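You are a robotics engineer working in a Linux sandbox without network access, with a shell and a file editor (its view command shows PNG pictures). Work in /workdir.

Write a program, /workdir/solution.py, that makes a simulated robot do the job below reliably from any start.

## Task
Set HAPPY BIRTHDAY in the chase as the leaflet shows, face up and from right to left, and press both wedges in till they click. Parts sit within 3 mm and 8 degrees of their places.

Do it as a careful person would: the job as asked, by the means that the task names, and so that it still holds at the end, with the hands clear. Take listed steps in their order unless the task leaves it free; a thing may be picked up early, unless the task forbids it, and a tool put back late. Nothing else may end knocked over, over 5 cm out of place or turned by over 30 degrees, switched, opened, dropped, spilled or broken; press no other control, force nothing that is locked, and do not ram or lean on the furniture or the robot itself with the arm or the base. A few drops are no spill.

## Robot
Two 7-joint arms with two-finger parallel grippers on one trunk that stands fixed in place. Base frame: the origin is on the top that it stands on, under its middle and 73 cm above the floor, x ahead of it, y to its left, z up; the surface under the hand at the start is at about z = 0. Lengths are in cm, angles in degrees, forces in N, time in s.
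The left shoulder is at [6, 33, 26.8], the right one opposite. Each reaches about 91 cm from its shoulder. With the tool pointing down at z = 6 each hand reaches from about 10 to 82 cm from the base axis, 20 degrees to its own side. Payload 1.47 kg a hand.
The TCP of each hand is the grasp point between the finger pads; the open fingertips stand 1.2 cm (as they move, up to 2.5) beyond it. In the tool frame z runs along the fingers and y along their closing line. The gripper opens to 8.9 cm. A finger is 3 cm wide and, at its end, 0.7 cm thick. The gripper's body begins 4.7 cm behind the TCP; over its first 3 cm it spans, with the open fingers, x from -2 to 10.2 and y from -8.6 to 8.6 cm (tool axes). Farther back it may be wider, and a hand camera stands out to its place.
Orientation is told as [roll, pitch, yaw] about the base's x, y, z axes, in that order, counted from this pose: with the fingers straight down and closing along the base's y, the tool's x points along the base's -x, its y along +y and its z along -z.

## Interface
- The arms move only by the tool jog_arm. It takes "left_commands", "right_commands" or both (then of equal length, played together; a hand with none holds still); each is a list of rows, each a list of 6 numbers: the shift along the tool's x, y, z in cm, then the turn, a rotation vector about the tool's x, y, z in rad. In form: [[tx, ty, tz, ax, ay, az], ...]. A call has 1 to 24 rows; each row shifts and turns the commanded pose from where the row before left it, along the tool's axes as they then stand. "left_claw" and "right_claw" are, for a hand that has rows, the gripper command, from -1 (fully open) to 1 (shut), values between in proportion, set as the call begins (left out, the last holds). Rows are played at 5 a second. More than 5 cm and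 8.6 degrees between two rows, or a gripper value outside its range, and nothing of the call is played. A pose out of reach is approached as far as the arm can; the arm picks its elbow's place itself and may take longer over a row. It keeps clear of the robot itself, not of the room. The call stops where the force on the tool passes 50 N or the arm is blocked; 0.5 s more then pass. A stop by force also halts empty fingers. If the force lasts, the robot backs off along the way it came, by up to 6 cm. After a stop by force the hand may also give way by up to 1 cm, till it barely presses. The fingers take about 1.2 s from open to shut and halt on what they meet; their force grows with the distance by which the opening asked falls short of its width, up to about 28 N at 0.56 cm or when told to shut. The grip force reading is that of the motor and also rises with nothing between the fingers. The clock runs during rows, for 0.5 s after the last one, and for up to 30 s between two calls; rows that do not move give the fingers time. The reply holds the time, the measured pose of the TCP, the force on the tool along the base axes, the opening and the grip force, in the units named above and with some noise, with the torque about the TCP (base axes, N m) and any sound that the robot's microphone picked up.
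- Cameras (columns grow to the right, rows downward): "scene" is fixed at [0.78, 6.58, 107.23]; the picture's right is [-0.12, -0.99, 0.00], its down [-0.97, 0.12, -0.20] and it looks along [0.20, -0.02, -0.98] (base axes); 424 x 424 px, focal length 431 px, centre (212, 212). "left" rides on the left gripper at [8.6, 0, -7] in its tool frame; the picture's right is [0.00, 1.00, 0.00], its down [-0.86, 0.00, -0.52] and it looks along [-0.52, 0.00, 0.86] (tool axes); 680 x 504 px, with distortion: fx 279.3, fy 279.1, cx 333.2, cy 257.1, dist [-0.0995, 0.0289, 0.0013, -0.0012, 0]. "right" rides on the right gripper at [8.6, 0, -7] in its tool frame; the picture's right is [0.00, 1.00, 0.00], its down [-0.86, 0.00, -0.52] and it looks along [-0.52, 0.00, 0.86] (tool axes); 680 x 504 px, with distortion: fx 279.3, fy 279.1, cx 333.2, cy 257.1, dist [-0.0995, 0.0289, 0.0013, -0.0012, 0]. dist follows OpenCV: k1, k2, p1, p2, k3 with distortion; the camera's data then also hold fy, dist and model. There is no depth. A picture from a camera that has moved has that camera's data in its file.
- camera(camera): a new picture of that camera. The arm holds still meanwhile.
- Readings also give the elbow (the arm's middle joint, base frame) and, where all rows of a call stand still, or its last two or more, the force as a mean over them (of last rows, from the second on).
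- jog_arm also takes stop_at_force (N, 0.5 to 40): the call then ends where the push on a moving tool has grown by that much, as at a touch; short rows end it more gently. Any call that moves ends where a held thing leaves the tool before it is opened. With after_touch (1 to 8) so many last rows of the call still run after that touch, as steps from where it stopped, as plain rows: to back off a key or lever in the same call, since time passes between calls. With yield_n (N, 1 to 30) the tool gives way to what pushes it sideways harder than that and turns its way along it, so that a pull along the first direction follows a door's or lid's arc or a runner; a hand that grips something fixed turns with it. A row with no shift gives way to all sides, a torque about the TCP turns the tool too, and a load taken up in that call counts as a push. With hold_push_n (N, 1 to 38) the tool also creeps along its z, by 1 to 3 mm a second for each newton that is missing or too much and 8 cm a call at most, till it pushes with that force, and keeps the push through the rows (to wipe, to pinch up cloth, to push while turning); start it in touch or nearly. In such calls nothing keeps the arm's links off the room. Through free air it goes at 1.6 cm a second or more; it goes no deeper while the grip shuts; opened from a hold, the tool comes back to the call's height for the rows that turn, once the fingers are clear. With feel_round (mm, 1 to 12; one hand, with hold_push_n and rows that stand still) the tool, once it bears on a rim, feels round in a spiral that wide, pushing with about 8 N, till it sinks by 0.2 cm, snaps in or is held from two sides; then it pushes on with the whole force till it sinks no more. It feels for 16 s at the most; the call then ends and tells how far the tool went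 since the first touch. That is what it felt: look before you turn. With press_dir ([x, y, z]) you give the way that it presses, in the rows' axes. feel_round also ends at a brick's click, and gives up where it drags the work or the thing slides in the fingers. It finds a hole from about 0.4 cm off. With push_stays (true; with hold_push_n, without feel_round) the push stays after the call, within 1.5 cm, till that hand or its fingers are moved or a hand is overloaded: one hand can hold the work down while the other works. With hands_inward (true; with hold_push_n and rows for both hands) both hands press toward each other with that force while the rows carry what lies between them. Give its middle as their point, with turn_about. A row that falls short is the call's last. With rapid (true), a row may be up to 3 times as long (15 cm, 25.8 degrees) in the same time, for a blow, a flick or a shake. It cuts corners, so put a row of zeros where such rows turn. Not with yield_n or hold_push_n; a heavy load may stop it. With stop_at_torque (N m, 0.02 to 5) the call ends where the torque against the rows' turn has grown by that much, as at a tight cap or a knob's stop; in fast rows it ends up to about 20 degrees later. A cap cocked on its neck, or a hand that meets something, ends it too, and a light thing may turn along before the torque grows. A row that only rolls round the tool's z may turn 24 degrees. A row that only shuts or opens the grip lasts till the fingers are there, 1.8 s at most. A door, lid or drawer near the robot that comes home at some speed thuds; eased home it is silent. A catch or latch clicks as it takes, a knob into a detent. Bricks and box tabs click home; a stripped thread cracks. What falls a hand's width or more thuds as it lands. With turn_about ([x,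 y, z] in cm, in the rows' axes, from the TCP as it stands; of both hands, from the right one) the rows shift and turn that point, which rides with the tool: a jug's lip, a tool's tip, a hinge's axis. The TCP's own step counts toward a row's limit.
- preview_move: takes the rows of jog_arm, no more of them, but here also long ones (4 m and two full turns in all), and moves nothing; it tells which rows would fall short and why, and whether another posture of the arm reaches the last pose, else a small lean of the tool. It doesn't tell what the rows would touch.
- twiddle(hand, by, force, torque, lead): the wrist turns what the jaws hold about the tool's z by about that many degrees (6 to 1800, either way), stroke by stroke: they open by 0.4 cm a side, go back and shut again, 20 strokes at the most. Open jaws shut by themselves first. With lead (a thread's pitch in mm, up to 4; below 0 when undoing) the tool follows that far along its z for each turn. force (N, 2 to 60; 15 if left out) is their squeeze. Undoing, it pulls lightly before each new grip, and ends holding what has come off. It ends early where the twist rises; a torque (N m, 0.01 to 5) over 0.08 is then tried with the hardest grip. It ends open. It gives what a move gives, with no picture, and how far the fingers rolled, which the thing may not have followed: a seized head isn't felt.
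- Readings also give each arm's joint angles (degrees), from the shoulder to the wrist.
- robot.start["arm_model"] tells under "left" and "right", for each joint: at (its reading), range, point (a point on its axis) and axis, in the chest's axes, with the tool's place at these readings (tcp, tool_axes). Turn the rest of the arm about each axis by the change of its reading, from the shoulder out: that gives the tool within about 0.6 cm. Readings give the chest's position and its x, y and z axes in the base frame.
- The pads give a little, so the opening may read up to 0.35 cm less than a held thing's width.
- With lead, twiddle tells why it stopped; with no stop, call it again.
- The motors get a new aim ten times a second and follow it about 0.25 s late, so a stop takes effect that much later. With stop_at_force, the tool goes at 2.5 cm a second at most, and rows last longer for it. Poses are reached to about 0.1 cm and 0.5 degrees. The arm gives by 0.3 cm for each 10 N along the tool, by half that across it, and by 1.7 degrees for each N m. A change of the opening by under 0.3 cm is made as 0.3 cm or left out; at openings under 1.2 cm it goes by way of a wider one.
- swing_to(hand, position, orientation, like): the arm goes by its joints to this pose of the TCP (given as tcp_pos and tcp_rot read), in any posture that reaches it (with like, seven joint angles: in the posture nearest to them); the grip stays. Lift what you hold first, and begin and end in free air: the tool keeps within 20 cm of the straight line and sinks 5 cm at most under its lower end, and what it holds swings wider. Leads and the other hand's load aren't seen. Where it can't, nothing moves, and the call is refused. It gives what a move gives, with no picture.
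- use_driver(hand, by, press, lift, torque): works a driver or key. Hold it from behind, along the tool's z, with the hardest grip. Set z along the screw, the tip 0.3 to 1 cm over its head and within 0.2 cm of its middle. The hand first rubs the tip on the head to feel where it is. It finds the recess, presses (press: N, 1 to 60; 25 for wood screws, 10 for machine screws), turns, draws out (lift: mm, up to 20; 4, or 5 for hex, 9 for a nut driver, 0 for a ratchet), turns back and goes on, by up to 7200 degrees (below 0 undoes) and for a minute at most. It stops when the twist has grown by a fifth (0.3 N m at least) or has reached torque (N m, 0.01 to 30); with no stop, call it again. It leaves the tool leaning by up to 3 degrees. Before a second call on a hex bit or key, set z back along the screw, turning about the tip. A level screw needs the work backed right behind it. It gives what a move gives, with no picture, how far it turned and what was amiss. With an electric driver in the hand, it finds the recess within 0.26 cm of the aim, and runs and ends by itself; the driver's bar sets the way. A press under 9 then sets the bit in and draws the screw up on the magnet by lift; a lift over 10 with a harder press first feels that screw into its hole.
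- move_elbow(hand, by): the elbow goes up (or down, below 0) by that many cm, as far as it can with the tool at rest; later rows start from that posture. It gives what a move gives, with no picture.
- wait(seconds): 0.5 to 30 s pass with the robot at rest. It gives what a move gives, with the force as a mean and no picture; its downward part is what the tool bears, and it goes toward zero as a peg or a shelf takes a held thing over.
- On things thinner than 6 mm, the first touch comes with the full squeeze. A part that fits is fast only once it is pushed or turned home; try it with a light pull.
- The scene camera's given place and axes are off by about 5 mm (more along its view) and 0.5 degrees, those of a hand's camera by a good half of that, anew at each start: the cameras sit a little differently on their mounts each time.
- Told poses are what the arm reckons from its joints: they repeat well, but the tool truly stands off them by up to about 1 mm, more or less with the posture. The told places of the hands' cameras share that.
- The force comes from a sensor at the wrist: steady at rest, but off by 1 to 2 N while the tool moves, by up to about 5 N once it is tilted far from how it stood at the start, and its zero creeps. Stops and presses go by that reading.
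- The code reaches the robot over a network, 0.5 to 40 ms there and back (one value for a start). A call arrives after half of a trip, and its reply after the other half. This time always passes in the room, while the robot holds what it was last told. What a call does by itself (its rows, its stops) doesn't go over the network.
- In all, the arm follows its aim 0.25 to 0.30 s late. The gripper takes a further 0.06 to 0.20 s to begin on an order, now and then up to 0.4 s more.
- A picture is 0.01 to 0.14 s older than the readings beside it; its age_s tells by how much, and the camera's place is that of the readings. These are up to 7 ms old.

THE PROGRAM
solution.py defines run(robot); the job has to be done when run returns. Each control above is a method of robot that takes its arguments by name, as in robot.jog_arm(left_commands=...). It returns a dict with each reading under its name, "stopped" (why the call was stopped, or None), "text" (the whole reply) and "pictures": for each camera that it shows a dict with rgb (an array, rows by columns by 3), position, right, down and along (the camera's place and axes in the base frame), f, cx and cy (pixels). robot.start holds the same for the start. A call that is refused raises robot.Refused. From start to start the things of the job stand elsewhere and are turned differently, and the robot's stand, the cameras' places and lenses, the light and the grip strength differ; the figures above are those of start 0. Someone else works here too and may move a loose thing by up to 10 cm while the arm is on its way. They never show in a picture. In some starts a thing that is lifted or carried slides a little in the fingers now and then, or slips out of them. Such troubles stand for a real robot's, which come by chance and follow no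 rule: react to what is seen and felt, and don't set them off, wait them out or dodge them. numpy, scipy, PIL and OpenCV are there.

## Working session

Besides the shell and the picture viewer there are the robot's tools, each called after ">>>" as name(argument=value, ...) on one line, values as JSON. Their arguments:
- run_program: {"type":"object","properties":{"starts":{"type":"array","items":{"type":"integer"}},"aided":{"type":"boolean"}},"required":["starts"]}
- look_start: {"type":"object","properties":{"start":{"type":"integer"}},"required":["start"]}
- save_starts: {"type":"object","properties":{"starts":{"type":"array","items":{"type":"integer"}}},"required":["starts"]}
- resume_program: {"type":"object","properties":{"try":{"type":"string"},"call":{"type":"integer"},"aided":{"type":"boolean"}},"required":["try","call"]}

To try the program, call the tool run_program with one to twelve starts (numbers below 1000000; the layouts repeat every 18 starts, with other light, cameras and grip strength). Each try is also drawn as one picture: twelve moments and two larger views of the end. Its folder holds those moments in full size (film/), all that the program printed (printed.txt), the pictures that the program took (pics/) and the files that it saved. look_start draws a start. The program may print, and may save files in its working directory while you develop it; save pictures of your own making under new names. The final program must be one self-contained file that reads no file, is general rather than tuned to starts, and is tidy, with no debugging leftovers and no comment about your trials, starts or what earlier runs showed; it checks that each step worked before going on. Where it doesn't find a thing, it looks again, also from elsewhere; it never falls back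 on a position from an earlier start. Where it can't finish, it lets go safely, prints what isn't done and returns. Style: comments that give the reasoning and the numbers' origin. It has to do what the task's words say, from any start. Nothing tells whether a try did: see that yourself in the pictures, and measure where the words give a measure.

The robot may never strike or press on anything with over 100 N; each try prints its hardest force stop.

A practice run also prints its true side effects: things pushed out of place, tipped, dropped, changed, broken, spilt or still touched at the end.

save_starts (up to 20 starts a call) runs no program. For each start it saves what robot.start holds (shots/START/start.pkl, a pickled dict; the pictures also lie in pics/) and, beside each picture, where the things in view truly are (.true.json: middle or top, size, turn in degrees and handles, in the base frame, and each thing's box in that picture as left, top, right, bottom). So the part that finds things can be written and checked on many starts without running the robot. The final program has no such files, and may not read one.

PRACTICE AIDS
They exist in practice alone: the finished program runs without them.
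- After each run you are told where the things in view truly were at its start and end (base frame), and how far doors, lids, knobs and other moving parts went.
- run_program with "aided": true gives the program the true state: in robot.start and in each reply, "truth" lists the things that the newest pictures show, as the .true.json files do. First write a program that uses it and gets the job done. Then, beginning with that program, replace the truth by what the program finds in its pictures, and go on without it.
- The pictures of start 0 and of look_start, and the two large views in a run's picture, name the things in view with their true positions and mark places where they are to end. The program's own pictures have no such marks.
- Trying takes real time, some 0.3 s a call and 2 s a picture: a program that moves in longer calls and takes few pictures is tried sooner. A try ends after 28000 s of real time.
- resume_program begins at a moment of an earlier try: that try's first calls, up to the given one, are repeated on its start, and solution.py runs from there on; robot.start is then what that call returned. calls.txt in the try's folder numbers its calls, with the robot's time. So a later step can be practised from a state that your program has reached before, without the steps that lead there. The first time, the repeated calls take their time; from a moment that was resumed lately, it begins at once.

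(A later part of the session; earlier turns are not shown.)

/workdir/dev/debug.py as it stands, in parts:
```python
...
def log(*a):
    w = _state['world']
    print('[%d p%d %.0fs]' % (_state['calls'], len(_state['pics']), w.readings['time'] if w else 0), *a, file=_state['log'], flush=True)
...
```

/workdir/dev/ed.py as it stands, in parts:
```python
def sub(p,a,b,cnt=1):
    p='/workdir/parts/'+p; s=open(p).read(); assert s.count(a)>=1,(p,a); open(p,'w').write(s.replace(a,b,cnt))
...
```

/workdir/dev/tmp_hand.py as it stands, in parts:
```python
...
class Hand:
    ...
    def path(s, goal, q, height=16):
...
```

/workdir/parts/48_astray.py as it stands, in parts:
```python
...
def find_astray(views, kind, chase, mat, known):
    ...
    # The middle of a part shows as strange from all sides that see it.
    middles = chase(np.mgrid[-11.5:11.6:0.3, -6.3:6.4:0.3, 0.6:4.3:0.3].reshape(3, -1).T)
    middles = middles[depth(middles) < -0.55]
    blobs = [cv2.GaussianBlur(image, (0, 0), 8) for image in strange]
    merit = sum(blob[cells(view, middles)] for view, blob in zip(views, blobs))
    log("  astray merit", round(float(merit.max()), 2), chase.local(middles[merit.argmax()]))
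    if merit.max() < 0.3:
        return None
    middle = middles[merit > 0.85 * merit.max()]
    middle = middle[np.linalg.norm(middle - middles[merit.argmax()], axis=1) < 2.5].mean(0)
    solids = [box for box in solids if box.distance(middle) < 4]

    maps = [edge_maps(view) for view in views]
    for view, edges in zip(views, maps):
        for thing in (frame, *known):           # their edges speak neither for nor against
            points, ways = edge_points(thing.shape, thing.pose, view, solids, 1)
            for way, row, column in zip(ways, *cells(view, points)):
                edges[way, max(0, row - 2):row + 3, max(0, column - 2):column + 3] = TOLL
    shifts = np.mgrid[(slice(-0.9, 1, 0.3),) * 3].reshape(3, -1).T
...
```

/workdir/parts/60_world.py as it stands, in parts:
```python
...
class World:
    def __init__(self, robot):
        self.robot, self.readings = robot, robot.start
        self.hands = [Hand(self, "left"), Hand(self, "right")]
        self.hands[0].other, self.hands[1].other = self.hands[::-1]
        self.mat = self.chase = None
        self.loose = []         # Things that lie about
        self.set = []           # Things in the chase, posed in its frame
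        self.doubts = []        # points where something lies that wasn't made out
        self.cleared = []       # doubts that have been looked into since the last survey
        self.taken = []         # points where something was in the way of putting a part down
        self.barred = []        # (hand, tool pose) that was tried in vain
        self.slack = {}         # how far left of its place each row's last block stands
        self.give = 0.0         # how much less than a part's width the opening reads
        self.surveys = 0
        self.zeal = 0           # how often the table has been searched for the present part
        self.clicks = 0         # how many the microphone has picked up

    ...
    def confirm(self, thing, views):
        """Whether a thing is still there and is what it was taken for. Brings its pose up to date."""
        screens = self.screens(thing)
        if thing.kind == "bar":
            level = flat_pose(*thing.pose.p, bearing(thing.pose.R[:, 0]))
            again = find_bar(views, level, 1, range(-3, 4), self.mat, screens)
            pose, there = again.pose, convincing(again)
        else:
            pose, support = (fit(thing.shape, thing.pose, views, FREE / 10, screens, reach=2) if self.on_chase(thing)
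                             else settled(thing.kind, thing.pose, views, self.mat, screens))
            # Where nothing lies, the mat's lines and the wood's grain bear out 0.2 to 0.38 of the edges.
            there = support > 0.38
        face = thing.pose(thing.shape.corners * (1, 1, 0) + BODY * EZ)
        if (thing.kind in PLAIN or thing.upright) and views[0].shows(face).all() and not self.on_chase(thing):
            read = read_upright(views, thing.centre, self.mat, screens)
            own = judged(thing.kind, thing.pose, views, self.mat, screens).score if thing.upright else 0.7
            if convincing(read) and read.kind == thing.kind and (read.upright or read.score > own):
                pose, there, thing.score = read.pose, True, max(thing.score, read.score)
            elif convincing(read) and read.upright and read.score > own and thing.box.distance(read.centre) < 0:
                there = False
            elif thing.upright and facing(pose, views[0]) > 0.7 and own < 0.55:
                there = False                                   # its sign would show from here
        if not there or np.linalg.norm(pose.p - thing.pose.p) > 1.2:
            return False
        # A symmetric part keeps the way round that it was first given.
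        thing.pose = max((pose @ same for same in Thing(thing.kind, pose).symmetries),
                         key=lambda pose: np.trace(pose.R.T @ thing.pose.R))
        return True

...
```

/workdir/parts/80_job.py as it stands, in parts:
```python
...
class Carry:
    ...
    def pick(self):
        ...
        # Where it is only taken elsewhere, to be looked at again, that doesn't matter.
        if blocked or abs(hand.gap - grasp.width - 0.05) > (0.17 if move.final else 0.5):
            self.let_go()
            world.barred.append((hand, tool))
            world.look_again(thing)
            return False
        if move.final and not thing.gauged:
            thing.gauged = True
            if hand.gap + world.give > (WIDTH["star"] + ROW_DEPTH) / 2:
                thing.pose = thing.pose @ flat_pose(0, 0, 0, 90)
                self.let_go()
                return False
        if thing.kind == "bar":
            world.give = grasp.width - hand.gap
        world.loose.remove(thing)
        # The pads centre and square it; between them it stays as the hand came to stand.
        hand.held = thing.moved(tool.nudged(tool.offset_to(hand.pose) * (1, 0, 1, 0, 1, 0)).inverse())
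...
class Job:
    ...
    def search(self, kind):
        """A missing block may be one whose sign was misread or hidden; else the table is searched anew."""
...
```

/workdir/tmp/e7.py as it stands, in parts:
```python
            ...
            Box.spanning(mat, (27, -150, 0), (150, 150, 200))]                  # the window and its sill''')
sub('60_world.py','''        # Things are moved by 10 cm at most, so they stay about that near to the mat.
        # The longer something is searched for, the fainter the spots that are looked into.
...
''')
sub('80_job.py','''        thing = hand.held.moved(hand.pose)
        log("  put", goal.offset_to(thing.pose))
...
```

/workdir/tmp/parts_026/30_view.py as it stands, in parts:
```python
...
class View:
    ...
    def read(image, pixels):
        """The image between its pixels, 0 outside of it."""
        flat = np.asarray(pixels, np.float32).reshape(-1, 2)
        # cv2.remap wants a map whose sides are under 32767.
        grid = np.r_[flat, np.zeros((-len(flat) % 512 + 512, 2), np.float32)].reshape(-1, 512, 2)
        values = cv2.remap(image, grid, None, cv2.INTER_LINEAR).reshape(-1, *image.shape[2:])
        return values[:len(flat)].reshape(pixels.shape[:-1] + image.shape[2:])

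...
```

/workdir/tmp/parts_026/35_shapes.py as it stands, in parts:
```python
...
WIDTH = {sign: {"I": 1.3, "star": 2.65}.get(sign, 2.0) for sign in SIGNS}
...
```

View /workdir/tmp/a.png

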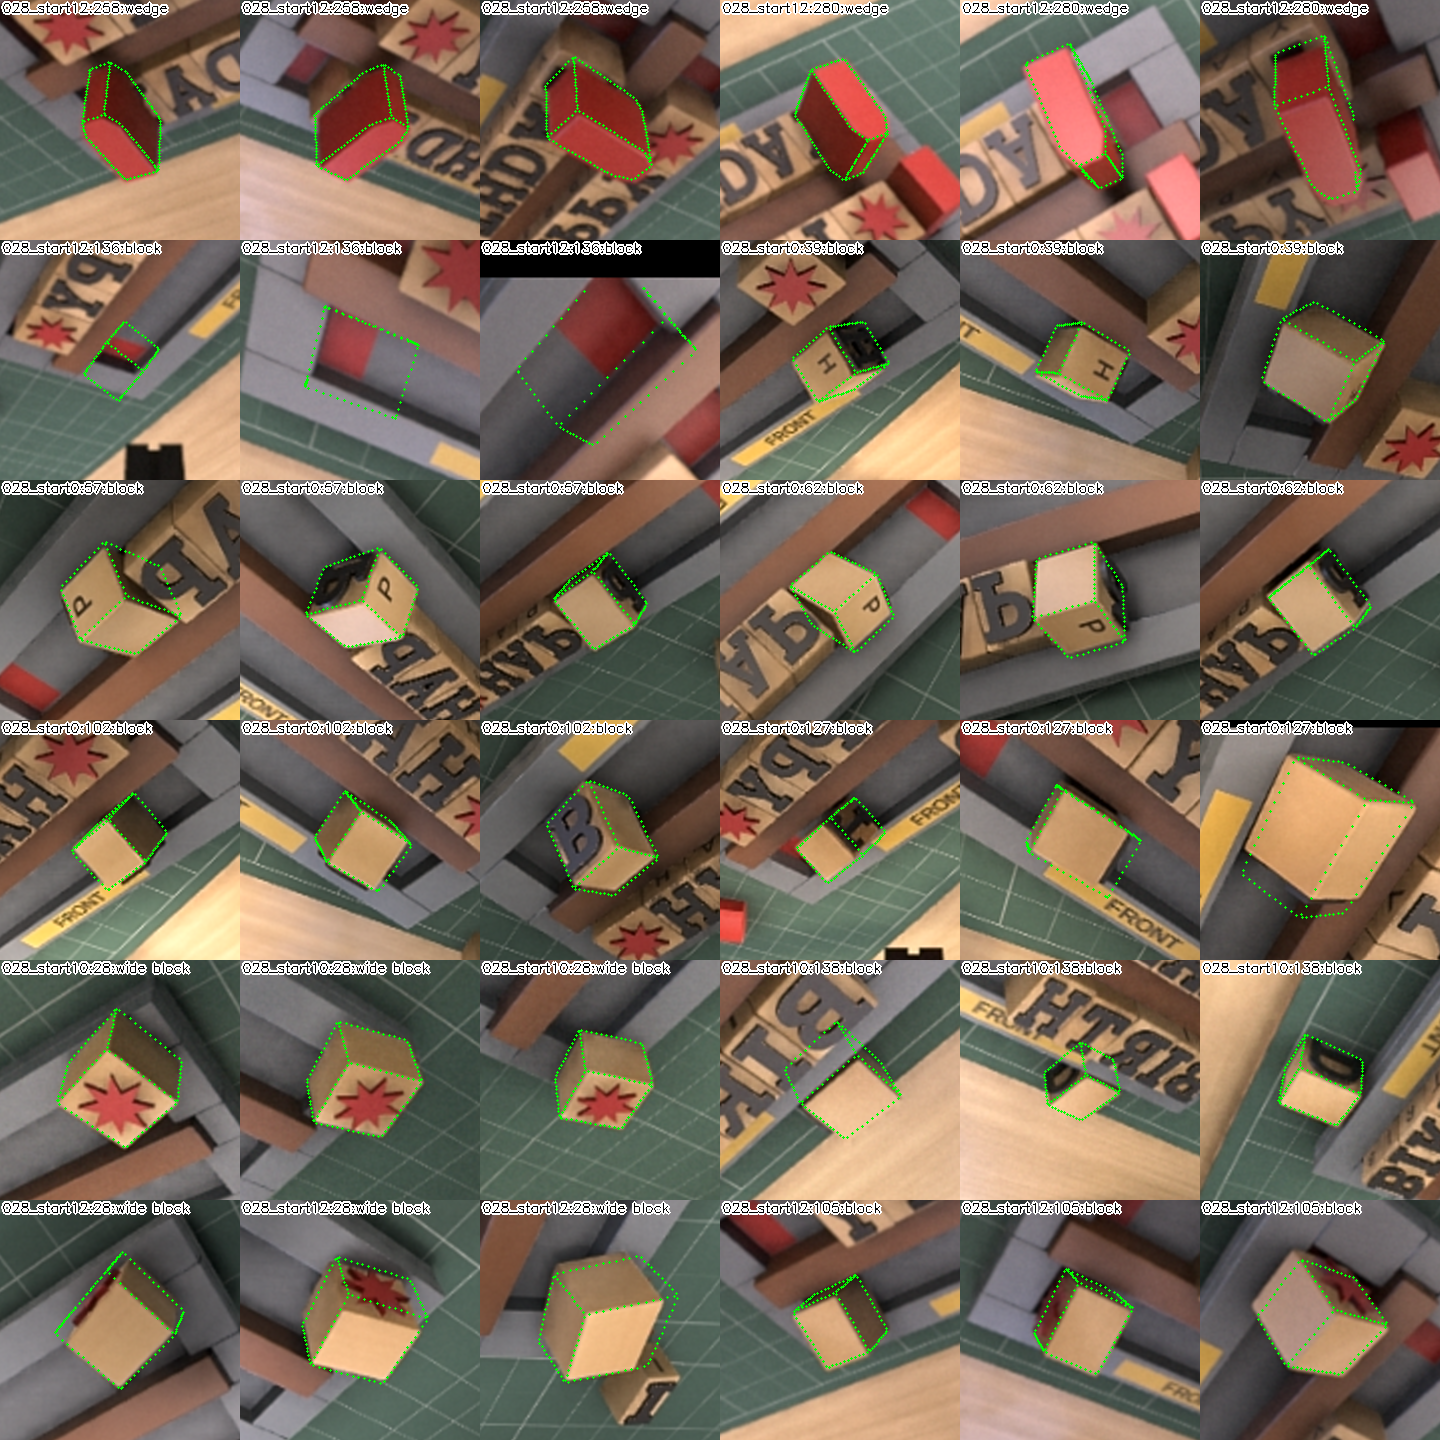

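```bash
cd /workdir && for r in runs/02[5678]_*; do echo -n "$r: "; grep -A1 "pick bar" $r/log.txt | grep gripped | awk '{printf "%s ", $6}'; echo -n " | blocks: "; grep gripped $r/log.txt | grep " 2.6$" | awk '{print $6}' | sort -n | sed -n '1p;$p' | tr '\n' ' '; echo; done; cat parts/50_hand.py
```

```text
runs/025_start19:  | blocks: 0.0 2.64 
runs/025_start22: 1.6 1.6  | blocks: 2.59 2.64 
runs/025_start23: 1.6  | blocks: 2.58 2.65 
runs/025_start24: 1.6  | blocks: 2.59 2.62 
runs/025_start25: 1.6  | blocks: 0.0 2.65 
runs/025_start26: 1.6  | blocks: 2.6 2.64 
runs/026_start21: 1.6  | blocks: 2.6 2.65 
runs/026_start27: 1.58  | blocks: 2.61 2.64 
runs/026_start28: 1.61  | blocks: 2.6 2.6 
runs/026_start29: 1.6  | blocks: 2.6 2.64 
runs/026_start30: 1.61 1.61  | blocks: 2.59 2.59 
runs/026_start32: 1.6  | blocks: 2.6 2.65 
runs/027_start31: 1.6  | blocks: 2.6 2.64 
runs/027_start33: 1.59  | blocks: 2.61 2.61 
runs/027_start34: 1.61  | blocks: 2.6 2.64 
runs/027_start35: 1.59  | blocks: 2.61 2.67 
runs/027_start40: 1.6  | blocks: 2.6 2.64 
runs/027_start42: 1.6  | blocks: 2.59 2.59 
runs/028_start0: 1.6  | blocks: 2.32 2.64 
runs/028_start10: 1.61  | blocks: 2.6 2.65 
runs/028_start12: 1.6  | blocks: 2.6 2.69 
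runs/028_start3: 1.6  | blocks: 2.61 3.86 


# ---------------------------------------------------------------- moving one hand

class Trouble(Exception):
    """A step did not work; the caller tries it another way or gives up safely."""


class Dropped(Trouble):
    """A part has left the fingers; thing is where it was last held."""

    def __init__(self, thing):
        super().__init__(f"the {thing.kind} slipped out of the fingers")
        self.thing = thing


class ChaseMoved(Trouble):
    """The chase has to be found again."""


class Missing(Exception):
    """No search has brought a part to light, so there is no use in trying on."""


ROOMY = (2.0, 1.5, 1.5)         # the clearances (see room_at) that a swing has to keep


def lifted(pose, height):
    """Raised as steeply as the open fingers can slide along a part."""
    return pose.shifted(height * unit(EZ - pose.R[:, 1] * pose.R[2, 1]))


class Hand:
    """One arm with its gripper and camera. world holds the readings and the obstacles."""

    def __init__(self, world, name):
        self.world, self.robot, self.name = world, world.robot, name
        start = self.robot.start
        chest = Pose(start["chest position"], np.array(start["chest axes"]).T)
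        self.chain = Chain(start["arm_model"][name], chest)
        self.aim = self.pose            # the commanded pose, which rows start from
        self.mount = np.zeros(6)        # the camera's offset from its told place
        self.gain = np.ones(3)          # takes the colour cast out of its pictures
        self.held = None                # the Thing in its fingers, posed in the tool frame
        self.other = None
        self.trail = []                 # the postures that it has passed
        # It waits high over its own side, from where its camera sees the whole table.
        waiting = Pose(self.chain.shoulder * (1, 0.9, 0) + (22, 0, 48), tool_axes(180, 20))
        self.waiting = self.postures([waiting])[0][0]

    def reading(self, key):
        return self.world.readings[f"{self.name}_{key}"]

    @property
    def pose(self):
        angles = Rotation.from_euler("xyz", self.reading("tcp_rot"), degrees=True)
        return Pose(self.reading("tcp_pos"), angles.as_matrix() @ DOWN)

    @property
    def joints(self):
        return np.array(self.reading("joint angles"), float)

    @property
    def gap(self):
        return round(float(self.reading("finger_gap")), 2)

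    @property
    def force(self):
        return np.array(self.reading("ft_force"), float)

    @property
    def parked(self):
        return abs(self.joints - self.waiting).max() < 10

    def note(self, reply):
        self.world.readings = reply
        self.world.clicks += any(word in reply.get("heard", "") for word in ("snap", "click"))
        if self.held and (self.gap < 0.8 or "left the tool" in (reply["stopped"] or "")):
            lost, self.held, self.aim = self.held, None, self.pose
            raise Dropped(lost.moved(self.pose))

    def look(self):
        picture = self.robot.camera(camera=self.name)["pictures"][self.name]
        # The pads give, so on a held part they stand wider than the opening reads.
        return View(picture, self.gap + 0.25 * bool(self.held), self.mount, self.gain)

    def poses_at(self, q):
        return [Pose(p, R) for p, R in zip(*self.chain.forward(np.atleast_2d(q))[2:])]

    # ---- planning

    def room_for(self, poses, q, gaps, boxes, other_at=None):
        """Clearance in cm of the fingers, and of the rest of the arm, at each pose."""
        other_at = self.other.waiting if other_at is None else other_at
        fingers, hand = (np.array([placed(pose, balls(gap)) for pose, gap in zip(poses, gaps)])
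                         for balls in (finger_points, hand_balls))
        mine = np.concatenate([hand, arm_balls(self.chain, q)], 1)
        theirs = np.r_[placed(self.other.poses_at(other_at)[0], hand_balls(self.other.gap)),
                       arm_balls(self.other.chain, other_at[None])[0], [(*self.other.chain.shoulder, 7.5)]]
        apart = np.linalg.norm(mine[:, :, None, :3] - theirs[:, :3], axis=3) - mine[:, :, None, 3] - theirs[:, 3]
        rest = np.minimum(clearance(mine, boxes), apart.min((1, 2)))
        # Both arms stand on columns of 4.5 cm radius; the robot itself keeps 2 to 3 cm off them.
        both = np.concatenate([fingers, hand], 1)
        for shoulder in (self.chain.shoulder, self.other.chain.shoulder):
            off = both[..., :3] - shoulder
            off[..., 2] = np.maximum(off[..., 2], 0)
            rest = np.minimum(rest, (np.linalg.norm(off, axis=2) - both[..., 3]).min(1) - 7.0)
        return clearance(fingers, boxes), rest

    def postures(self, poses, swivels=(0, 25, -25, 50, -50), judge=None):
        """Joint angles for each pose, with the elbow as upright as may be, and a cost: 0 for an
        easy posture, infinite where there is none. judge(indices, angles) adds to the cost."""
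        best, cost = np.zeros((len(poses), 7)), np.full(len(poses), np.inf)
        for swivel in swivels:
            todo = np.flatnonzero(cost > 0.5 + abs(swivel) / 50)
            if not len(todo):
                break
            q, margin = self.chain.inverse([poses[i] for i in todo], swivel)
            price = abs(swivel) / 50 + np.maximum(0, 14 - margin) / 8
            # An almost straight elbow can't follow small corrections.
            able = (margin > 4) & (q[:, 3] > 28)
            price[~able] = np.inf
            if judge and able.any():
                price[able] += judge(todo[able], q[able])
            better = price < cost[todo]
            best[todo[better]], cost[todo[better]] = q[better], price[better]
        return best, cost

    # ---- straight moves

    def rows(self, path, step):
        rows, at = [], self.aim
        for goal in path:
            d, start = at.offset_to(goal), at
            # Just under the limits of 5 cm and 8.6 degrees a row.
            n = int(max(1, np.ceil(np.linalg.norm(d[:3]) / step), np.ceil(np.linalg.norm(d[3:]) / 8.4)))
            for k in range(1, n + 1):
                there = start.nudged(d * k / n)
                row = at.offset_to(there)
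                rows.append([*row[:3].tolist(), *np.radians(row[3:]).tolist()])
                at = there
        return rows

    def can_follow(self, *path):
        rows = self.rows(path, 4.0)[:24]
        return "fall short" not in self.robot.preview_move(**{f"{self.name}_commands": rows})["text"]

    def move(self, *path, step=3.0, gap=None, rests=0, **options):
        """Straight lines through the poses, then rows at rest. Tells whether the robot stopped on the way."""
        rows, start = self.rows(path, step) + [[0.0] * 6] * rests, self.aim
        if gap is not None:
            options[f"{self.name}_claw"] = float(np.clip(1 - gap / 4.45, -1, 1))
        for i in range(0, len(rows), 24):
            self.note(self.robot.jog_arm(**{f"{self.name}_commands": rows[i:i + 24]}, **options))
            if self.world.readings["stopped"]:
                self.aim = self._stopped_on([start, *path])
                return True
        self._arrived(path[-1])
        return False

    def _stopped_on(self, path):
        """After a stop the commanded pose lies on the path, as far along as the tool got."""
        spots = [a.nudged(a.offset_to(b) * share) for a, b in zip(path, path[1:])
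                 for share in np.linspace(0, 1, 200)]
        here = self.pose
        spot = min(spots, key=lambda spot: np.linalg.norm(spot.p - here.p))
        off = spot.offset_to(here)
        on_line = "row's line" in self.world.readings["stopped"]
        return spot if on_line and np.linalg.norm(off[:3]) < 0.4 and np.linalg.norm(off[3:]) < 1 else here

    def _arrived(self, goal):
        off = goal.offset_to(self.pose)
        # Poses are met to 0.1 cm and 0.5 degrees; far more than that, and the arm fell short.
        self.aim = goal if np.linalg.norm(off[:3]) < 1.5 and np.linalg.norm(off[3:]) < 3 else self.pose

    def arrive(self, *path, **options):
        if self.move(*path, **options) or np.linalg.norm(self.pose.p - path[-1].p) > 0.5:
            raise Trouble(f"the {self.name} hand did not get where it was sent")

    def grip(self, gap):
        self.move(self.aim, gap=gap)

    # ---- long moves

    def swing(self, q, pose=None):
        """Evenly in the joints to the posture q. With its pose given, it also comes to rest there."""
        path = np.array([at.p for at in self.poses_at(np.linspace(self.joints, q, 9))])
        goal = pose or self.poses_at(q)[0]
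        angles = Rotation.from_matrix(goal.R @ DOWN).as_euler("xyz", degrees=True)
        # Where a swing would stray 20 cm from the straight line or sink by 5, the robot seeks a
        # way of its own, unaware of the room. So such swings are halved well before that.
        direct = (np.linalg.norm(path - np.linspace(path[0], path[-1], 9), axis=1).max() < 12
                  and path[:, 2].min() > path[[0, -1], 2].min() - 3)
        if direct:
            try:
                self.note(self.robot.swing_to(hand=self.name, position=goal.p.tolist(),
                                              orientation=angles.tolist(), like=q.tolist()))
            except self.robot.Refused:
                direct = False
        if not direct:
            if abs(q - self.joints).max() > 30:
                self.swing((q + self.joints) / 2)
                return self.swing(q, pose)
            # Rows may go closer to the robot's own body than swings.
            if self.can_follow(goal):
                return self.arrive(goal)
            raise Trouble(f"the {self.name} arm has no way there")
        if self.world.readings["stopped"]:
            self.aim = self.pose
            raise Trouble(f"the {self.name} arm was held up on its way")
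        self.aim = goal
        # The call can return while the arm is still catching up.
        for _ in range(3 * bool(pose)):
            off = pose.offset_to(self.pose)
            if np.linalg.norm(off[:3]) > 0.15 or np.linalg.norm(off[3:]) > 0.6:
                self.note(self.robot.wait(seconds=0.5))

    def room_at(self, q, boxes):
        """For rows of joint angles: the clearance of the fingers with their load, that of the rest
        of the arm, and the hand's height over all that may lie about unseen."""
        poses = self.poses_at(q)
        fingers, rest = self.room_for(poses, q, [self.gap] * len(q), boxes, self.other.joints)
        balls = np.r_[finger_points(self.gap), hand_balls(self.gap)]
        if self.held:
            load = np.pad(self.held.box.corners(), ((0, 0), (0, 1)))
            fingers = np.minimum(fingers, clearance(np.array([placed(pose, load) for pose in poses]), boxes))
            balls = np.r_[balls, load]
        height = clearance(np.array([placed(pose, balls) for pose in poses]), ()) - (MAT_TOP + ROW_DEPTH)
        return np.c_[fingers, rest, height]

    def course(self, a, b):
        """The postures between two, or None. A load goes on a straight line, which keeps it low
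        and over the table; an empty hand goes evenly in the joints."""
        q = np.linspace(a, b, 4 + int(abs(b - a)[:6].max() / 3 + abs(b - a)[6] / 15))
        if not self.held:
            return q
        poses = self.poses_at(q)
        line = np.linspace(poses[0].p, poses[-1].p, len(q))
        q, margin = self.chain.inverse([Pose(p, pose.R) for p, pose in zip(line, poses)], seed=q)
        return q if margin.min() > -1 and abs(np.diff(q, axis=0)).max() < 20 else None

    def is_clear(self, a, b, boxes):
        q = self.course(a, b)
        if q is None:
            return False
        room = self.room_at(q, boxes)
        # The ends were checked by whoever chose them; the way between needs more room.
        return (room.min(0) > np.min([ROOMY, room[0] - 0.3, room[-1] - 0.3], 0)).all()

    def stations(self, q, boxes):
        """Roomy postures that a way to q may pass: beside both ends, and all over the mat."""
        ends, mat = np.array([self.joints, q]), self.world.mat
        shifts = [(0, 0, 3), (0, 0, 9), (7, 0, 2), (13, 0, 6), (-6, 0, 3), (3, 8, 3), (3, -8, 3)]
        beside = [pose.shifted(shift) for pose in self.poses_at(ends) for shift in shifts]
        beside, margin = self.chain.inverse(beside, seed=np.repeat(ends, len(shifts), 0))
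        grid = itertools.product((-13, -1), range(-30, 31, 15), (11,) if self.held else (11, 28))
        over, reached = self.chain.inverse([Pose(mat(point), DOWN) for point in grid])
        # With the fingers straight down, the last joint may stand as it does at either end.
        found = [beside[margin > 2]] + [np.c_[over[:, :6], np.full(len(over), end[6])][reached > -90] for end in ends]
        if not self.held:
            # The second joint lifts the hand. The way that the arm came also leads back.
            found += [ends - 14 * np.eye(7)[1], [self.waiting, *self.trail[-20:]]]
        found = np.concatenate(found)
        found = found[((found > self.chain.limits[:, 0] + 2) & (found < self.chain.limits[:, 1] - 2)).all(1)]
        return found[(self.room_at(found, boxes) > ROOMY).all(1)]

    def way_to(self, q):
        """The postures to pass on the shortest clear way, or None. Legs are checked only as needed."""
        boxes = self.world.obstacles()
        if self.is_clear(self.joints, q, boxes):
            return [q]
        nodes = np.r_[[self.joints, q], self.stations(q, boxes)]
        # Each leg counts as 30 degrees more, so that there are few of them.
        length = (abs(nodes[:, None] - nodes) * (1, 1, 1, 1, 1, 1, 0.3)).max(2) + 30
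        clear = functools.cache(lambda a, b: self.is_clear(nodes[a], nodes[b], boxes))
        for _ in range(200):
            before, way = dijkstra(length, indices=0, return_predecessors=True)[1], [1]
            if before[1] < 0:
                break
            while way[0]:
                way.insert(0, before[way[0]])
            blocked = next((leg for leg in zip(way, way[1:]) if not clear(*leg)), None)
            if blocked is None:
                return list(nodes[way[1:]])
            length[blocked] = 0
        return None

    def short_swings(self, way):
        """A load's way in steps of about 9 cm, in which it never gets fast."""
        steps = []
        for a, b in zip([self.joints, *way], way):
            q = self.course(a, b)
            start, end = self.poses_at(np.array([a, b]))
            n = int(max(np.linalg.norm(end.p - start.p) / 9, abs(b - a)[:6].max() / 30, abs(b - a)[6] / 90)) + 1
            steps += list(q[np.linspace(0, len(q) - 1, n + 1).round().astype(int)[1:]])
        return steps

    def travel(self, q, pose=None):
        """Through free air to the posture q; the other arm gets out of the way first."""
        if pose is not None:
            self.other.park()
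        # After a step that was broken off, the fingers may still be down among the parts.
        if self.room_at(self.joints[None], self.world.obstacles())[0, [0, 2]].min() < 0.5:
            self.move(lifted(self.pose, 3.0), step=1.0)
        for _ in range(3):
            way = self.way_to(q)
            if way is None:
                break
            self.trail += [self.joints, *way[:-1]]
            for via in (self.short_swings(way) if self.held else way)[:-1]:
                self.swing(via)
                if abs(self.joints - via).max() > 30:       # the robot chose a posture of its own
                    break
            else:
                return self.swing(q, pose or self.poses_at(q)[0])
        raise Trouble(f"the {self.name} arm finds no clear way")

    def park(self):
        if not self.parked:
            self.travel(self.waiting)
```

```bash
cd /workdir && python3 - <<'E'
import glob,re,numpy as np
for r in sorted(glob.glob('runs/02[67]_*')):
    L=open(r+'/log.txt').read().split('\n'); kind=None; o={}
    for l in L:
        m=re.search(r'\] pick (\w+) (\w+)',l)
        if m: kind=m[1]; hand=m[2]
        m=re.search(r'gripped False ([\d.]+) ([\d.]+)',l)
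        if m: o.setdefault(kind if kind in('bar','star','wedge') else 'blk',[]).append(m[1]+hand[0])
    print(r[5:], {k:' '.join(v) for k,v in o.items()})
E
sed -n '/^def fingertip/,$p' parts/40_room.py parts/30_view.py | head -70
```

```text
026_start21 {'bar': '1.6l', 'star': '2.65l 2.6l 2.65r 2.6r', 'blk': '2.6l 2.6l 2.6r 2.6l 2.6r 2.6r 2.6r 2.6r 2.6l 2.6l 1.99l 2.6l 2.6l 2.6l 2.6r', 'wedge': '2.48l 3.4l 2.48l'}
026_start27 {'bar': '1.58l', 'star': '2.61l 2.64l 2.64r 2.64r 2.61r 2.64r 2.64r 2.61r', 'blk': '2.61r 2.01r 2.61r 2.61r 2.61r 2.61r 2.61l 2.61l 2.61l 2.61l 2.61r 2.61r 2.01r 2.61r 2.61r', 'wedge': '2.51r 2.51l'}
026_start28 {'bar': '1.61l', 'star': '2.6r 2.6r', 'blk': '2.6r 2.6r 2.6r 2.0r 2.6r 2.6r 2.6l 2.6l 2.0r 2.6r 2.0r 2.6r 2.6r 2.6r 2.6r 2.6r 2.6r', 'wedge': '2.52r 2.52l'}
026_start29 {'bar': '1.6l', 'star': '2.64l 2.6l 2.6r', 'blk': '2.0r 2.6r 2.6r 2.6r 2.0r 2.6r 2.6r 2.6l 2.6l 2.6l 2.6l 2.6l 2.6r 2.6r 2.6r 2.6r', 'wedge': '2.48l 2.52l'}
026_start30 {'bar': '1.61l 1.61l', 'star': '2.59l 2.59r', 'blk': '2.59l 2.59r 2.59r 2.59r 2.59r 2.59l 2.59l 2.59r 2.59l 2.59r 2.59r 2.59l 2.59r', 'wedge': '2.48r 2.48l'}
026_start32 {'bar': '1.6r', 'star': '2.6r 2.65r 2.65r 2.6r', 'blk': '2.6r 2.6r 2.6r 2.6r 2.6r 2.6r 2.6l 2.6l 2.0l 2.6l 2.6l 2.6r 2.6r 2.0l 2.6l 2.0l 2.6l', 'wedge': '2.48r 3.4l 2.52l'}
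027_start31 {'bar': '1.6l', 'star': '2.64r 2.6r 2.6r', 'blk': '2.6r 2.6r 2.6r 2.0r 2.6r 2.6r 2.6l 2.6r 2.0r 2.6l 2.6r 2.6l 2.0r 2.6l 2.32l 2.0l 2.6l 2.6l 2.6l', 'wedge': '2.48l 3.4r 2.48r'}
027_start33 {'bar': '1.59l', 'star': '2.61l 2.61r', 'blk': '2.61l 2.61r 2.61l 2.61l 2.61r 2.61l 2.61l 2.61l 2.61l 2.61l 2.61l 2.61l 2.61l 2.0l 2.61l', 'wedge': '2.49l 3.39l 2.49l'}
027_start34 {'bar': '1.61l', 'star': '2.64l 2.6l 2.64r 2.6r 2.6r', 'blk': '2.6r 2.6r 2.6r 2.0r 2.6r 2.6r 2.6r 2.6r 2.6l 2.6r 2.6r 2.6l 2.6l 2.0r 2.6r 2.0r 2.6r', 'wedge': '2.49l 3.41r 2.53r'}
027_start35 {'bar': '1.59l', 'star': '2.64l 2.61l 2.67r 2.61r', 'blk': '2.61l 2.61l 2.61l 2.61r 2.61r 2.61l 2.61l 2.61l 2.61l 2.61l 2.61l 2.61l 2.61l 2.01l 2.01l 2.01l 2.61l', 'wedge': '2.49l 2.52l'}
027_start40 {'bar': '1.6l', 'star': '2.6l 2.64r 2.6r', 'blk': '2.6r 2.6r 2.6r 2.0l 2.6l 2.6l', 'wedge': '3.4r'}
027_start42 {'bar': '1.6l', 'star': '2.59l 2.59r 2.59r', 'blk': '2.59l 2.59r 2.59r 2.0r 2.59r 2.59r 2.0l 2.59l 2.59l'}
def fingertip(gap):
    """How far the fingertips stand beyond the TCP (measured by touching the mat)."""
    return np.interp(gap, (0, 2.7, 4.4, 6.7, 8.9), (2.45, 2.53, 2.39, 1.97, 1.23))


class View:
    """A picture of a hand camera. mount is that camera's offset from its told place."""

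    def __init__(self, picture, gap, mount, gain=1.0):
        axes = Rotation.from_matrix(np.array([picture[k] for k in ("right", "down", "along")]).T)
        self.told = Pose(picture["position"], axes.as_matrix())
        self.tool = self.told @ CAMERA.inverse()
        self.mount, self.gap = mount, gap
        self.focal = np.array([picture["f"], picture.get("fy", picture["f"])], float)
        self.centre = np.array([picture["cx"], picture["cy"]], float)
        self.dist = np.array(picture.get("dist", np.zeros(5)), float)
        self.rgb = np.asarray(picture["rgb"] * gain, np.float32)
        # 1 where the picture shows the room, 0 where it shows the hand itself.
        self.open = np.pad(np.ones(np.subtract(self.rgb.shape[:2], 8), np.float32), 4)
        self._cover_gripper()

    @property
    def camera(self):
        return self.told.nudged(self.mount)

    def project(self, points, camera=None):
        """Pixels of points in the base frame; far off the picture for those behind the lens."""
        c = (camera or self.camera).local(points)
        xy = np.clip(c[..., :2] / np.maximum(c[..., 2:], 1e-3), -3, 3)
        x, y = xy[..., 0], xy[..., 1]
        k1, k2, p1, p2, k3 = self.dist
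        r2 = x * x + y * y
        radial = 1 + r2 * (k1 + r2 * (k2 + r2 * k3))
        bent = np.stack([x * radial + 2 * p1 * x * y + p2 * (r2 + 2 * x * x),
                         y * radial + 2 * p2 * x * y + p1 * (r2 + 2 * y * y)], -1)
        return self.centre + self.focal * bent

    def paint(self, image, corners, value):
        """Fills the outline of a convex solid."""
        cv2.fillConvexPoly(image, cv2.convexHull(self.project(corners).astype(np.int32)), value)

    def _cover_gripper(self):
        half, tip = self.gap / 2, fingertip(self.gap)
        solids = [box_corners((-2.3, -5.2, -6.0), (2.3, 5.2, -4.55))]
        for side in (np.array([1, 1, 1]), np.array([1, -1, 1])):
            knuckle = box_corners((-1.3, half + 0.1, tip - 5.0), (1.3, half + 1.7, tip - 3.6))
            solids += [side * box_corners((-1.62, half - 0.08, tip - 4), (1.62, half + 0.8, tip + 0.08)),
                       side * box_corners((-1.1, half, tip - 4), (1.1, half + 1.45, tip - 0.7)),
                       side * np.r_[knuckle, box_corners((-1.3, 1.6, -5), (1.3, half + 4, -4.5))]]
        for solid in solids:
            self.paint(self.open, self.tool(solid), 0)

    @staticmethod
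    def read(image, pixels):
        """The image between its pixels, 0 outside of it."""
        flat = np.asarray(pixels, np.float32).reshape(-1, 2)
        # cv2.remap wants a map whose sides are under 32767.
        grid = np.r_[flat, np.zeros((-len(flat) % 512 + 512, 2), np.float32)].reshape(-1, 512, 2)
        values = cv2.remap(image, grid, None, cv2.INTER_LINEAR).reshape(-1, *image.shape[2:])
        return values[:len(flat)].reshape(pixels.shape[:-1] + image.shape[2:])

    def shows(self, points):
        return self.read(self.open, self.project(points)) > 0.99

    def sample(self, points):
        """The colours at which points are seen, and whether they are in the open picture."""
        pixels = self.project(points)
        return self.read(self.rgb, pixels), self.read(self.open, pixels) > 0.99
```

```bash
cd /workdir && python3 - <<'E'
import sys; sys.path.insert(0,'dev')
from ed import *
sub('80_job.py','''            if hand.gap + world.give > (WIDTH''','''            if hand.gap > (WIDTH''')
sub('80_job.py','''        if thing.kind == "bar":
            world.give = grasp.width - hand.gap
''','')
sub('60_world.py','''        self.give = 0.0         # how much less than a part's width the opening reads
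''','')
sub('48_astray.py','''    middle = middles[merit > 0.85 * merit.max()]
    middle = middle[np.linalg.norm(middle - middles[merit.argmax()], axis=1) < 2.5].mean(0)
''','''    near = np.linalg.norm(middles - middles[merit.argmax()], axis=1) < 2.5
    middle = middles[near & (merit > 0.85 * merit.max())].mean(0)
''')
E
grep -n "give\b" parts/*.py | head; grep -n "gauged" parts/*.py; sed -n 1,38p parts/47_recognise.py; python3 dev/build.py dev/debug.py; cp -r parts tmp/parts_029; cat dev/show.sh
```

```text
parts/47_recognise.py:61:    """How well the pictures of a block's face correlate with the sign, give or take 0.1 cm."""
parts/50_hand.py:84:        # The pads give, so on a held part they stand wider than the opening reads.
parts/47_recognise.py:10:        self.gauged = kind != "star"
parts/47_recognise.py:28:        step = 90 if not self.gauged else 180 if self.kind in ("star", "H", "I", "bar", "wedge") else 360
parts/80_job.py:52:        if move.final and not thing.gauged:
parts/80_job.py:53:            thing.gauged = True
parts/80_job.py:280:            thing, move = min(choices, key=lambda choice: choice[1].cost - choice[0].gauged)


class Thing:
    """A part where it was last seen. kind is a key of SHAPES."""

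    def __init__(self, kind, pose, score=0.0):
        self.kind, self.shape, self.pose, self.score = kind, SHAPES[kind], pose, score
        self.examined = False           # seen from all sides
        # A star looks the same after a quarter turn; only the fingers can tell its width from its depth.
        self.gauged = kind != "star"

    @property
    def box(self):
        return Box.spanning(self.pose, self.shape.low, self.shape.high)

    @property
    def centre(self):
        return self.box.pose.p

    @property
    def upright(self):
        """Whether it is a block that lies flat with its sign up."""
        return self.kind in SIGNS and self.pose.R[2, 2] > 0.99

    @property
    def symmetries(self):
        """The turns that leave it as it was."""
        step = 90 if not self.gauged else 180 if self.kind in ("star", "H", "I", "bar", "wedge") else 360
        return [flat_pose(0, 0, 0, yaw) for yaw in range(0, 360, step)]

    def moved(self, frame):
        thing = copy.copy(self)
        thing.pose = frame @ self.pose
        return thing


SIGN_AT = (BODY + TYPE_HIGH) / 2
FACES = {sign: cv2.GaussianBlur(drawn(sign).astype(np.float32), (0, 0), 6)[5::10, 5::10].copy() for sign in SIGNS}
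#!/bin/bash
# show.sh RUN [grep pattern]
f=$(ls -d runs/$1*| head -1)/log.txt
sed 's/  */ /g; s/\[ /[/g; s/ \]/]/g; s/0\. /0 /g; s/-0 /0 /g' $f | grep '^\[' | grep -v "None {'head pan[^}]*\]}" | grep -E "${2:-.}" | cut -c1-${3:-170}
```

>>> run_program(starts=[36,60,58])

```text
start 36: the program ran to its end; ended at 857 s after 583 calls; force stops 0; side effects: none; picture: runs/029_start36/film.png
truly, at the start (base frame, cm): type chase middle [30.4, -0.1, 1.9], turned -104.0 degrees; spacing bar middle [47.9, 11.7, 1.6], turned -80.0 degrees; star block middle [37.5, -14.5, 2.1], turned 178.0 degrees; letter h block middle [41.5, 29.7, 2.1], turned -77.0 degrees; letter a block middle [15.7, 7.9, 1.2], turned -41.0 degrees; letter p block middle [38.6, 23.2, 2.1], turned 95.0 degrees; letter p block middle [46.5, -30.3, 2.1], turned -71.0 degrees; letter y block middle [10.4, 19.2, 1.2], turned -121.0 degrees; star block middle [21.7, 34.4, 2.1], turned -71.0 degrees; letter b block middle [32.9, 32.7, 2.1], turned -65.0 degrees; letter i block middle [43.4, -20.5, 2.1], turned 28.0 degrees; letter r block middle [21.8, -14.6, 2.1], turned 15.0 degrees; letter t block middle [21.8, -28.0, 2.1], turned 178.0 degrees; letter h block middle [46.1, -34.8, 2.1], turned 89.0 degrees; letter d block middle [39.1, -36.7, 2.1], turned -70.0 degrees; letter a block middle [32.1, -36.7, 2.1], turned -58.0 degrees
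truly, at the end (base frame, cm): type chase middle [30.4, -0.1, 1.9], turned -104.0 degrees; spacing bar middle [30.4, -0.2, 2.7], turned 76.0 degrees; star block middle [30.8, -7.5, 3.2], turned 76.0 degrees; letter h block middle [31.3, -5.3, 3.2], turned -104.0 degrees; letter a block middle [31.8, -3.3, 3.2], turned -104.0 degrees; letter p block middle [32.8, 0.5, 3.2], turned -104.0 degrees; letter p block middle [32.3, -1.4, 3.2], turned -104.0 degrees; letter y block middle [29.7, 6.1, 3.2], turned -105.0 degrees; star block middle [33.9, 4.7, 3.2], turned 76.0 degrees; letter b block middle [26.5, -6.8, 3.2], turned -104.0 degrees; letter i block middle [26.9, -5.2, 3.2], turned -104.0 degrees; letter r block middle [27.3, -3.6, 3.2], turned -104.0 degrees; letter t block middle [27.8, -1.6, 3.2], turned -104.0 degrees; letter h block middle [28.2, 0.3, 3.2], turned -104.0 degrees; letter d block middle [28.7, 2.3, 3.2], turned -104.0 degrees; letter a block middle [29.2, 4.2, 3.2], turned -104.0 degrees
Trying again: the right arm has no way there
Trying again: the right arm has no way there
Trying again: the B slipped out of the fingers
Trying again: the right arm has no way there
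HAPPY BIRTHDAY is set and both wedges have clicked.

start 60: the program ran to its end; ended at 1324 s after 808 calls; force stops 1, the hardest at 50 N; side effects: none; picture: runs/029_start60/film.png
truly, at the start (base frame, cm): type chase middle [24.5, -17.0, 1.9], turned -90.0 degrees; spacing bar middle [42.1, 2.2, 1.6], turned -107.0 degrees; star block middle [40.9, -27.3, 2.1], turned -52.0 degrees; letter h block middle [34.1, 8.4, 2.1], turned -113.0 degrees; letter a block middle [12.5, -12.5, 1.0], turned -168.0 degrees; letter p block middle [26.7, 17.4, 2.1], turned 148.0 degrees; letter p block middle [43.6, -41.8, 2.1], turned -163.0 degrees; letter y block middle [15.9, 5.3, 2.1], turned 77.0 degrees; star block middle [8.4, 12.2, 1.2], turned -153.0 degrees; letter b block middle [43.2, 19.9, 2.1], turned 150.0 degrees; letter i block middle [43.8, -19.7, 2.1], turned -69.0 degrees; letter t block middle [3.3, -20.4, 1.2], turned -145.0 degrees; letter h block middle [38.5, -51.9, 2.1], turned -7.0 degrees; letter d block middle [31.6, -53.0, 2.1], turned -73.0 degrees; letter a block middle [33.4, -44.8, 2.1], turned 117.0 degrees; letter y block middle [10.0, -9.4, 1.2], turned 137.0 degrees
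truly, at the end (base frame, cm): type chase middle [24.5, -17.0, 1.9], turned -90.0 degrees; spacing bar middle [24.5, -17.1, 2.7], turned 90.0 degrees; star block middle [26.7, -24.1, 3.2], turned -90.0 degrees; letter h block middle [26.7, -21.8, 3.2], turned -90.0 degrees; letter a block middle [22.3, -13.1, 3.2], turned -90.0 degrees; letter p block middle [26.7, -15.8, 3.2], turned -90.0 degrees; letter p block middle [26.7, -17.8, 3.2], turned -90.0 degrees; letter y block middle [22.3, -11.1, 3.2], turned -90.0 degrees; star block middle [26.7, -11.5, 3.2], turned 90.0 degrees; letter b block middle [22.4, -24.5, 3.2], turned -90.0 degrees; letter i block middle [22.3, -22.8, 3.2], turned -90.0 degrees; letter r block middle [22.3, -21.1, 3.2], turned -90.0 degrees; letter t block middle [22.3, -19.1, 3.2], turned -90.0 degrees; letter h block middle [22.3, -17.1, 3.2], turned -90.0 degrees; letter d block middle [22.3, -15.1, 3.2], turned -90.0 degrees; letter a block middle [26.7, -19.8, 3.2], turned -90.0 degrees
Trying again: the star slipped out of the fingers
HAPPY BIRTHDAY is set and both wedges have clicked.

start 58: the program ran to its end; ended at 929 s after 605 calls; force stops 0; side effects: none; picture: runs/029_start58/film.png
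truly, at the start (base frame, cm): type chase middle [29.5, -2.0, 1.9], turned -90.0 degrees; spacing bar middle [44.3, -1.3, 1.6], turned 89.0 degrees; star block middle [40.5, -16.4, 2.1], turned 17.0 degrees; letter h block middle [47.2, 34.7, 2.1], turned -177.0 degrees; letter a block middle [18.8, -2.2, 1.6], turned -52.0 degrees; letter p block middle [42.3, 32.4, 2.1], turned -174.0 degrees; letter p block middle [48.3, -32.3, 2.1], turned 80.0 degrees; letter y block middle [10.7, 23.6, 1.2], turned 177.0 degrees; star block middle [25.0, 32.4, 2.1], turned -93.0 degrees; letter b block middle [48.4, 26.0, 2.1], turned 37.0 degrees; letter i block middle [45.5, -24.1, 2.1], turned -54.0 degrees; letter r block middle [15.7, -22.8, 1.2], turned -96.0 degrees; letter t block middle [26.6, -28.1, 2.1], turned 33.0 degrees; letter h block middle [31.4, -35.3, 2.1], turned -101.0 degrees; letter d block middle [43.7, -30.6, 2.1], turned 128.0 degrees; letter a block middle [33.5, -26.1, 2.1], turned 56.0 degrees
truly, at the end (base frame, cm): type chase middle [29.5, -2.0, 1.9], turned -90.0 degrees; spacing bar middle [29.5, -2.1, 2.7], turned -90.0 degrees; star block middle [31.7, -9.1, 3.2], turned 0.0 degrees; letter h block middle [27.3, -2.1, 3.2], turned 90.0 degrees; letter a block middle [27.3, 1.9, 3.2], turned -90.0 degrees; letter p block middle [31.7, -0.8, 3.2], turned -90.0 degrees; letter p block middle [31.7, -2.8, 3.2], turned -90.0 degrees; letter y block middle [27.3, 3.9, 3.2], turned -90.0 degrees; star block middle [31.7, 3.5, 3.2], turned 0.0 degrees; letter b block middle [27.3, -9.4, 3.2], turned -90.0 degrees; letter i block middle [27.3, -7.8, 3.2], turned 90.0 degrees; letter r block middle [27.3, -6.1, 3.2], turned -90.0 degrees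; letter t block middle [27.3, -4.1, 3.2], turned -90.0 degrees; letter h block middle [31.7, -6.8, 3.2], turned -90.0 degrees; letter d block middle [27.3, -0.1, 3.2], turned -90.0 degrees; letter a block middle [31.7, -4.8, 3.2], turned -90.0 degrees
HAPPY BIRTHDAY is set and both wedges have clicked.
```

```bash
cd /workdir; dev/show.sh 029_start58 "pick star|gripped|wedge|press|!" | head -70; echo; dev/show.sh 029_start60 "! |TROUBLE|DROPPED|wedge top|press|looking|make room|no look" 260 | head -50
```

```text
[55 p23 85s] examined [18. -2.7 1.1] 4 [('A', 0.82), ('A', 0.63), ('wedge', 0.0), ('block', 0.54)]
[55 p23 85s] [('bar', 0.81), ('wedge', 0.66), ('wedge', 0.62), ('star', 0.85), ('star', 0.86), ('H', 0.75), ('B', 0.84), ('A', 0.8), ('P', 0.86), ('T', 0.82), ('P', 0.88)
[62 p24 98s] gripped False 1.6 1.6
[75 p27 119s] pick star left True 0.86 [0.06 -0.08 0 0 0 -0.75] [40.49 -16.57 1.98] True 0.0
[79 p27 123s] gripped False 2.62 2.6
[101 p30 154s] gripped False 2.59 2.6
[124 p33 187s] gripped False 2.59 2.6
[146 p36 221s] gripped False 2.59 2.6
[170 p39 261s] gripped False 1.98 2.0
[186 p41 288s] gripped False 2.59 2.6
[209 p44 322s] gripped False 2.59 2.6
[229 p47 354s] pick star right True 0.85 [-0.02 0.09 0 0 0 0.89] [24.97 32.32 1.97] True 0.8
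[233 p47 359s] gripped False 2.62 2.6
[256 p50 390s] gripped False 2.59 2.6
[280 p53 423s] gripped False 2.59 2.6
[304 p56 458s] gripped False 2.59 2.6
[327 p59 495s] gripped False 2.59 2.6
[349 p62 534s] gripped False 1.98 2.0
[366 p64 555s] gripped False 2.59 2.6
[390 p67 594s] gripped False 2.59 2.6
[413 p70 632s] gripped False 1.98 2.0
[428 p72 652s] gripped False 2.59 2.6
[450 p75 688s] gripped False 1.98 2.0
[468 p77 713s] gripped False 2.59 2.6
[497 p84 756s] examined [48.02 11.09 1.6] 5 [('A', 0.5), ('P', 0.27), ('wedge', 0.73), ('narrow block', 0.46)]
[501 p85 769s] pick wedge left True 0.73 [0 0.05 -0.06 -0.3 0 0.] [48.16 11. 1.6] True 2.1
[505 p85 773s] gripped False 2.53 2.5
[524 p87 801s] sits wedge [1.77 0.39]
[533 p88 814s] wedge top [0.06 0.03 0.17]
[534 p88 816s] press 10 [0.11 -0.01 0.19] [-0.7 1.6 9.1] None
[535 p88 818s] press 18 [0.19 -0.05 0.17] [-1.5 2.2 19.] None
[536 p88 820s] press 26 [0.21 -0.07 0.16] [-1.4 2.2 25.7] None
[537 p88 820s] ! jog_arm None {'heard': 'snap'}
[537 p88 822s] press 32 [0.18 0.15 0.07] [1.4 2.2 30.1] snap
[548 p93 841s] examined [39.46 6.71 1.6] 5 [('R', 0.36), ('star', 0.34), ('wedge', 0.76), ('narrow block', 0.49)]
[551 p94 856s] pick wedge left True 0.76 [0 0.09 0.07 0.53 0 -0.] [39.31 6.81 1.6] False 2.3
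[555 p94 860s] gripped False 3.39 3.4
[565 p96 874s] pick wedge left True 0.76 [0 0.11 -0.13 0.33 0 -0.] [41.63 -0.25 1.6] True 2.1
[569 p96 879s] gripped False 2.5 2.5
[586 p98 902s] sits wedge [1.75 0.15]
[596 p99 917s] wedge top [-0.01 0.06 0.14]
[597 p99 919s] press 10 [0.03 0.07 0.12] [0.7 -2.8 10.1] None
[598 p99 921s] press 18 [0.03 0.06 0.11] [-0.9 -2.9 18.8] None
[599 p99 921s] ! jog_arm None {'heard': 'snap'}
[599 p99 923s] press 26 [-0.05 0 0.] [-0.8 -1.4 26.8] snap
[602 p100 925s] sits wedge [1.78 -0.05]
[602 p100 925s] sits wedge [1.61 -0.01]

[246 p53 378s] ! swing_to stopped (right hand): the held thing left the tool; the commanded pose is now the measured one {}
[246 p53 379s] TROUBLE the star slipped out of the fingers
[246 p53 379s] DROPPED [16.38 9.65 6.34] [-26.71 -8.11 4.34]
[248 p54 381s] looking for star ['wedge', 'wedge', 'H', 'I', 'D', 'T', 'B', 'R', 'block', 'Y'] [array([13.98, 14.45, 1.1])]
[253 p55 391s] ! other posture [73. -2. 0 147. 7. 25. -22.] [50 -2. 24. 147. 8. 25. -23.]
[564 p99 872s] looking for A ['wedge', 'wedge', 'block', 'Y'] []
[569 p100 890s] looking for A ['wedge', 'wedge', 'Y'] [array([11.1 , -12.69, 1.1]), array([14.1 , -12.69, 1.1]), array([14.3 , -5.69, 1.1])]
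[586 p107 912s] looking for A ['wedge', 'wedge', 'Y', 'block'] []
[591 p108 940s] looking for A ['wedge', 'wedge', 'Y'] [array([11.09, -12.71, 1.1])]
[746 p138 1222s] wedge top [0.06 0.02 0.12]
[747 p138 1224s] press 10 [0.07 -0.1 0.1] [-0.4 2.6 9.9] None
[748 p138 1226s] press 18 [0.08 -0.11 0.08] [-0.3 2.9 17.4] None
[749 p138 1226s] ! jog_arm None {'heard': 'snap'}
[749 p138 1228s] press 26 [0.06 0.01 -0.03] [-0.4 4.7 27.4] snap
[796 p147 1307s] wedge top [0.02 -0.01 0.12]
[797 p147 1309s] press 10 [0.05 -0.13 0.1] [0.2 2.1 10.] None
[798 p147 1311s] press 18 [0.05 -0.26 0.06] [0.2 1.9 17.9] None
[799 p147 1311s] ! jog_arm stopped in row 2 (left hand): the force on the tool passed its limit at 50 N (the readings are from after the stop); the commanded pose is now the measured one {}
[799 p147 1312s] press 26 [0.04 -0.3 0.16] [-0.1 1.4 3.8] None
[800 p147 1314s] press 32 [0.05 -0.64 0.02] [-1. 3.2 31.3] None
[801 p147 1316s] press 38 [0.05 -0.63 0.01] [1.1 3. 38.5] None
[802 p147 1317s] press 38 [0.04 -0.49 -0.02] [0.9 1.8 38.2] None
[803 p147 1317s] ! jog_arm None {'heard': 'snap'}
```

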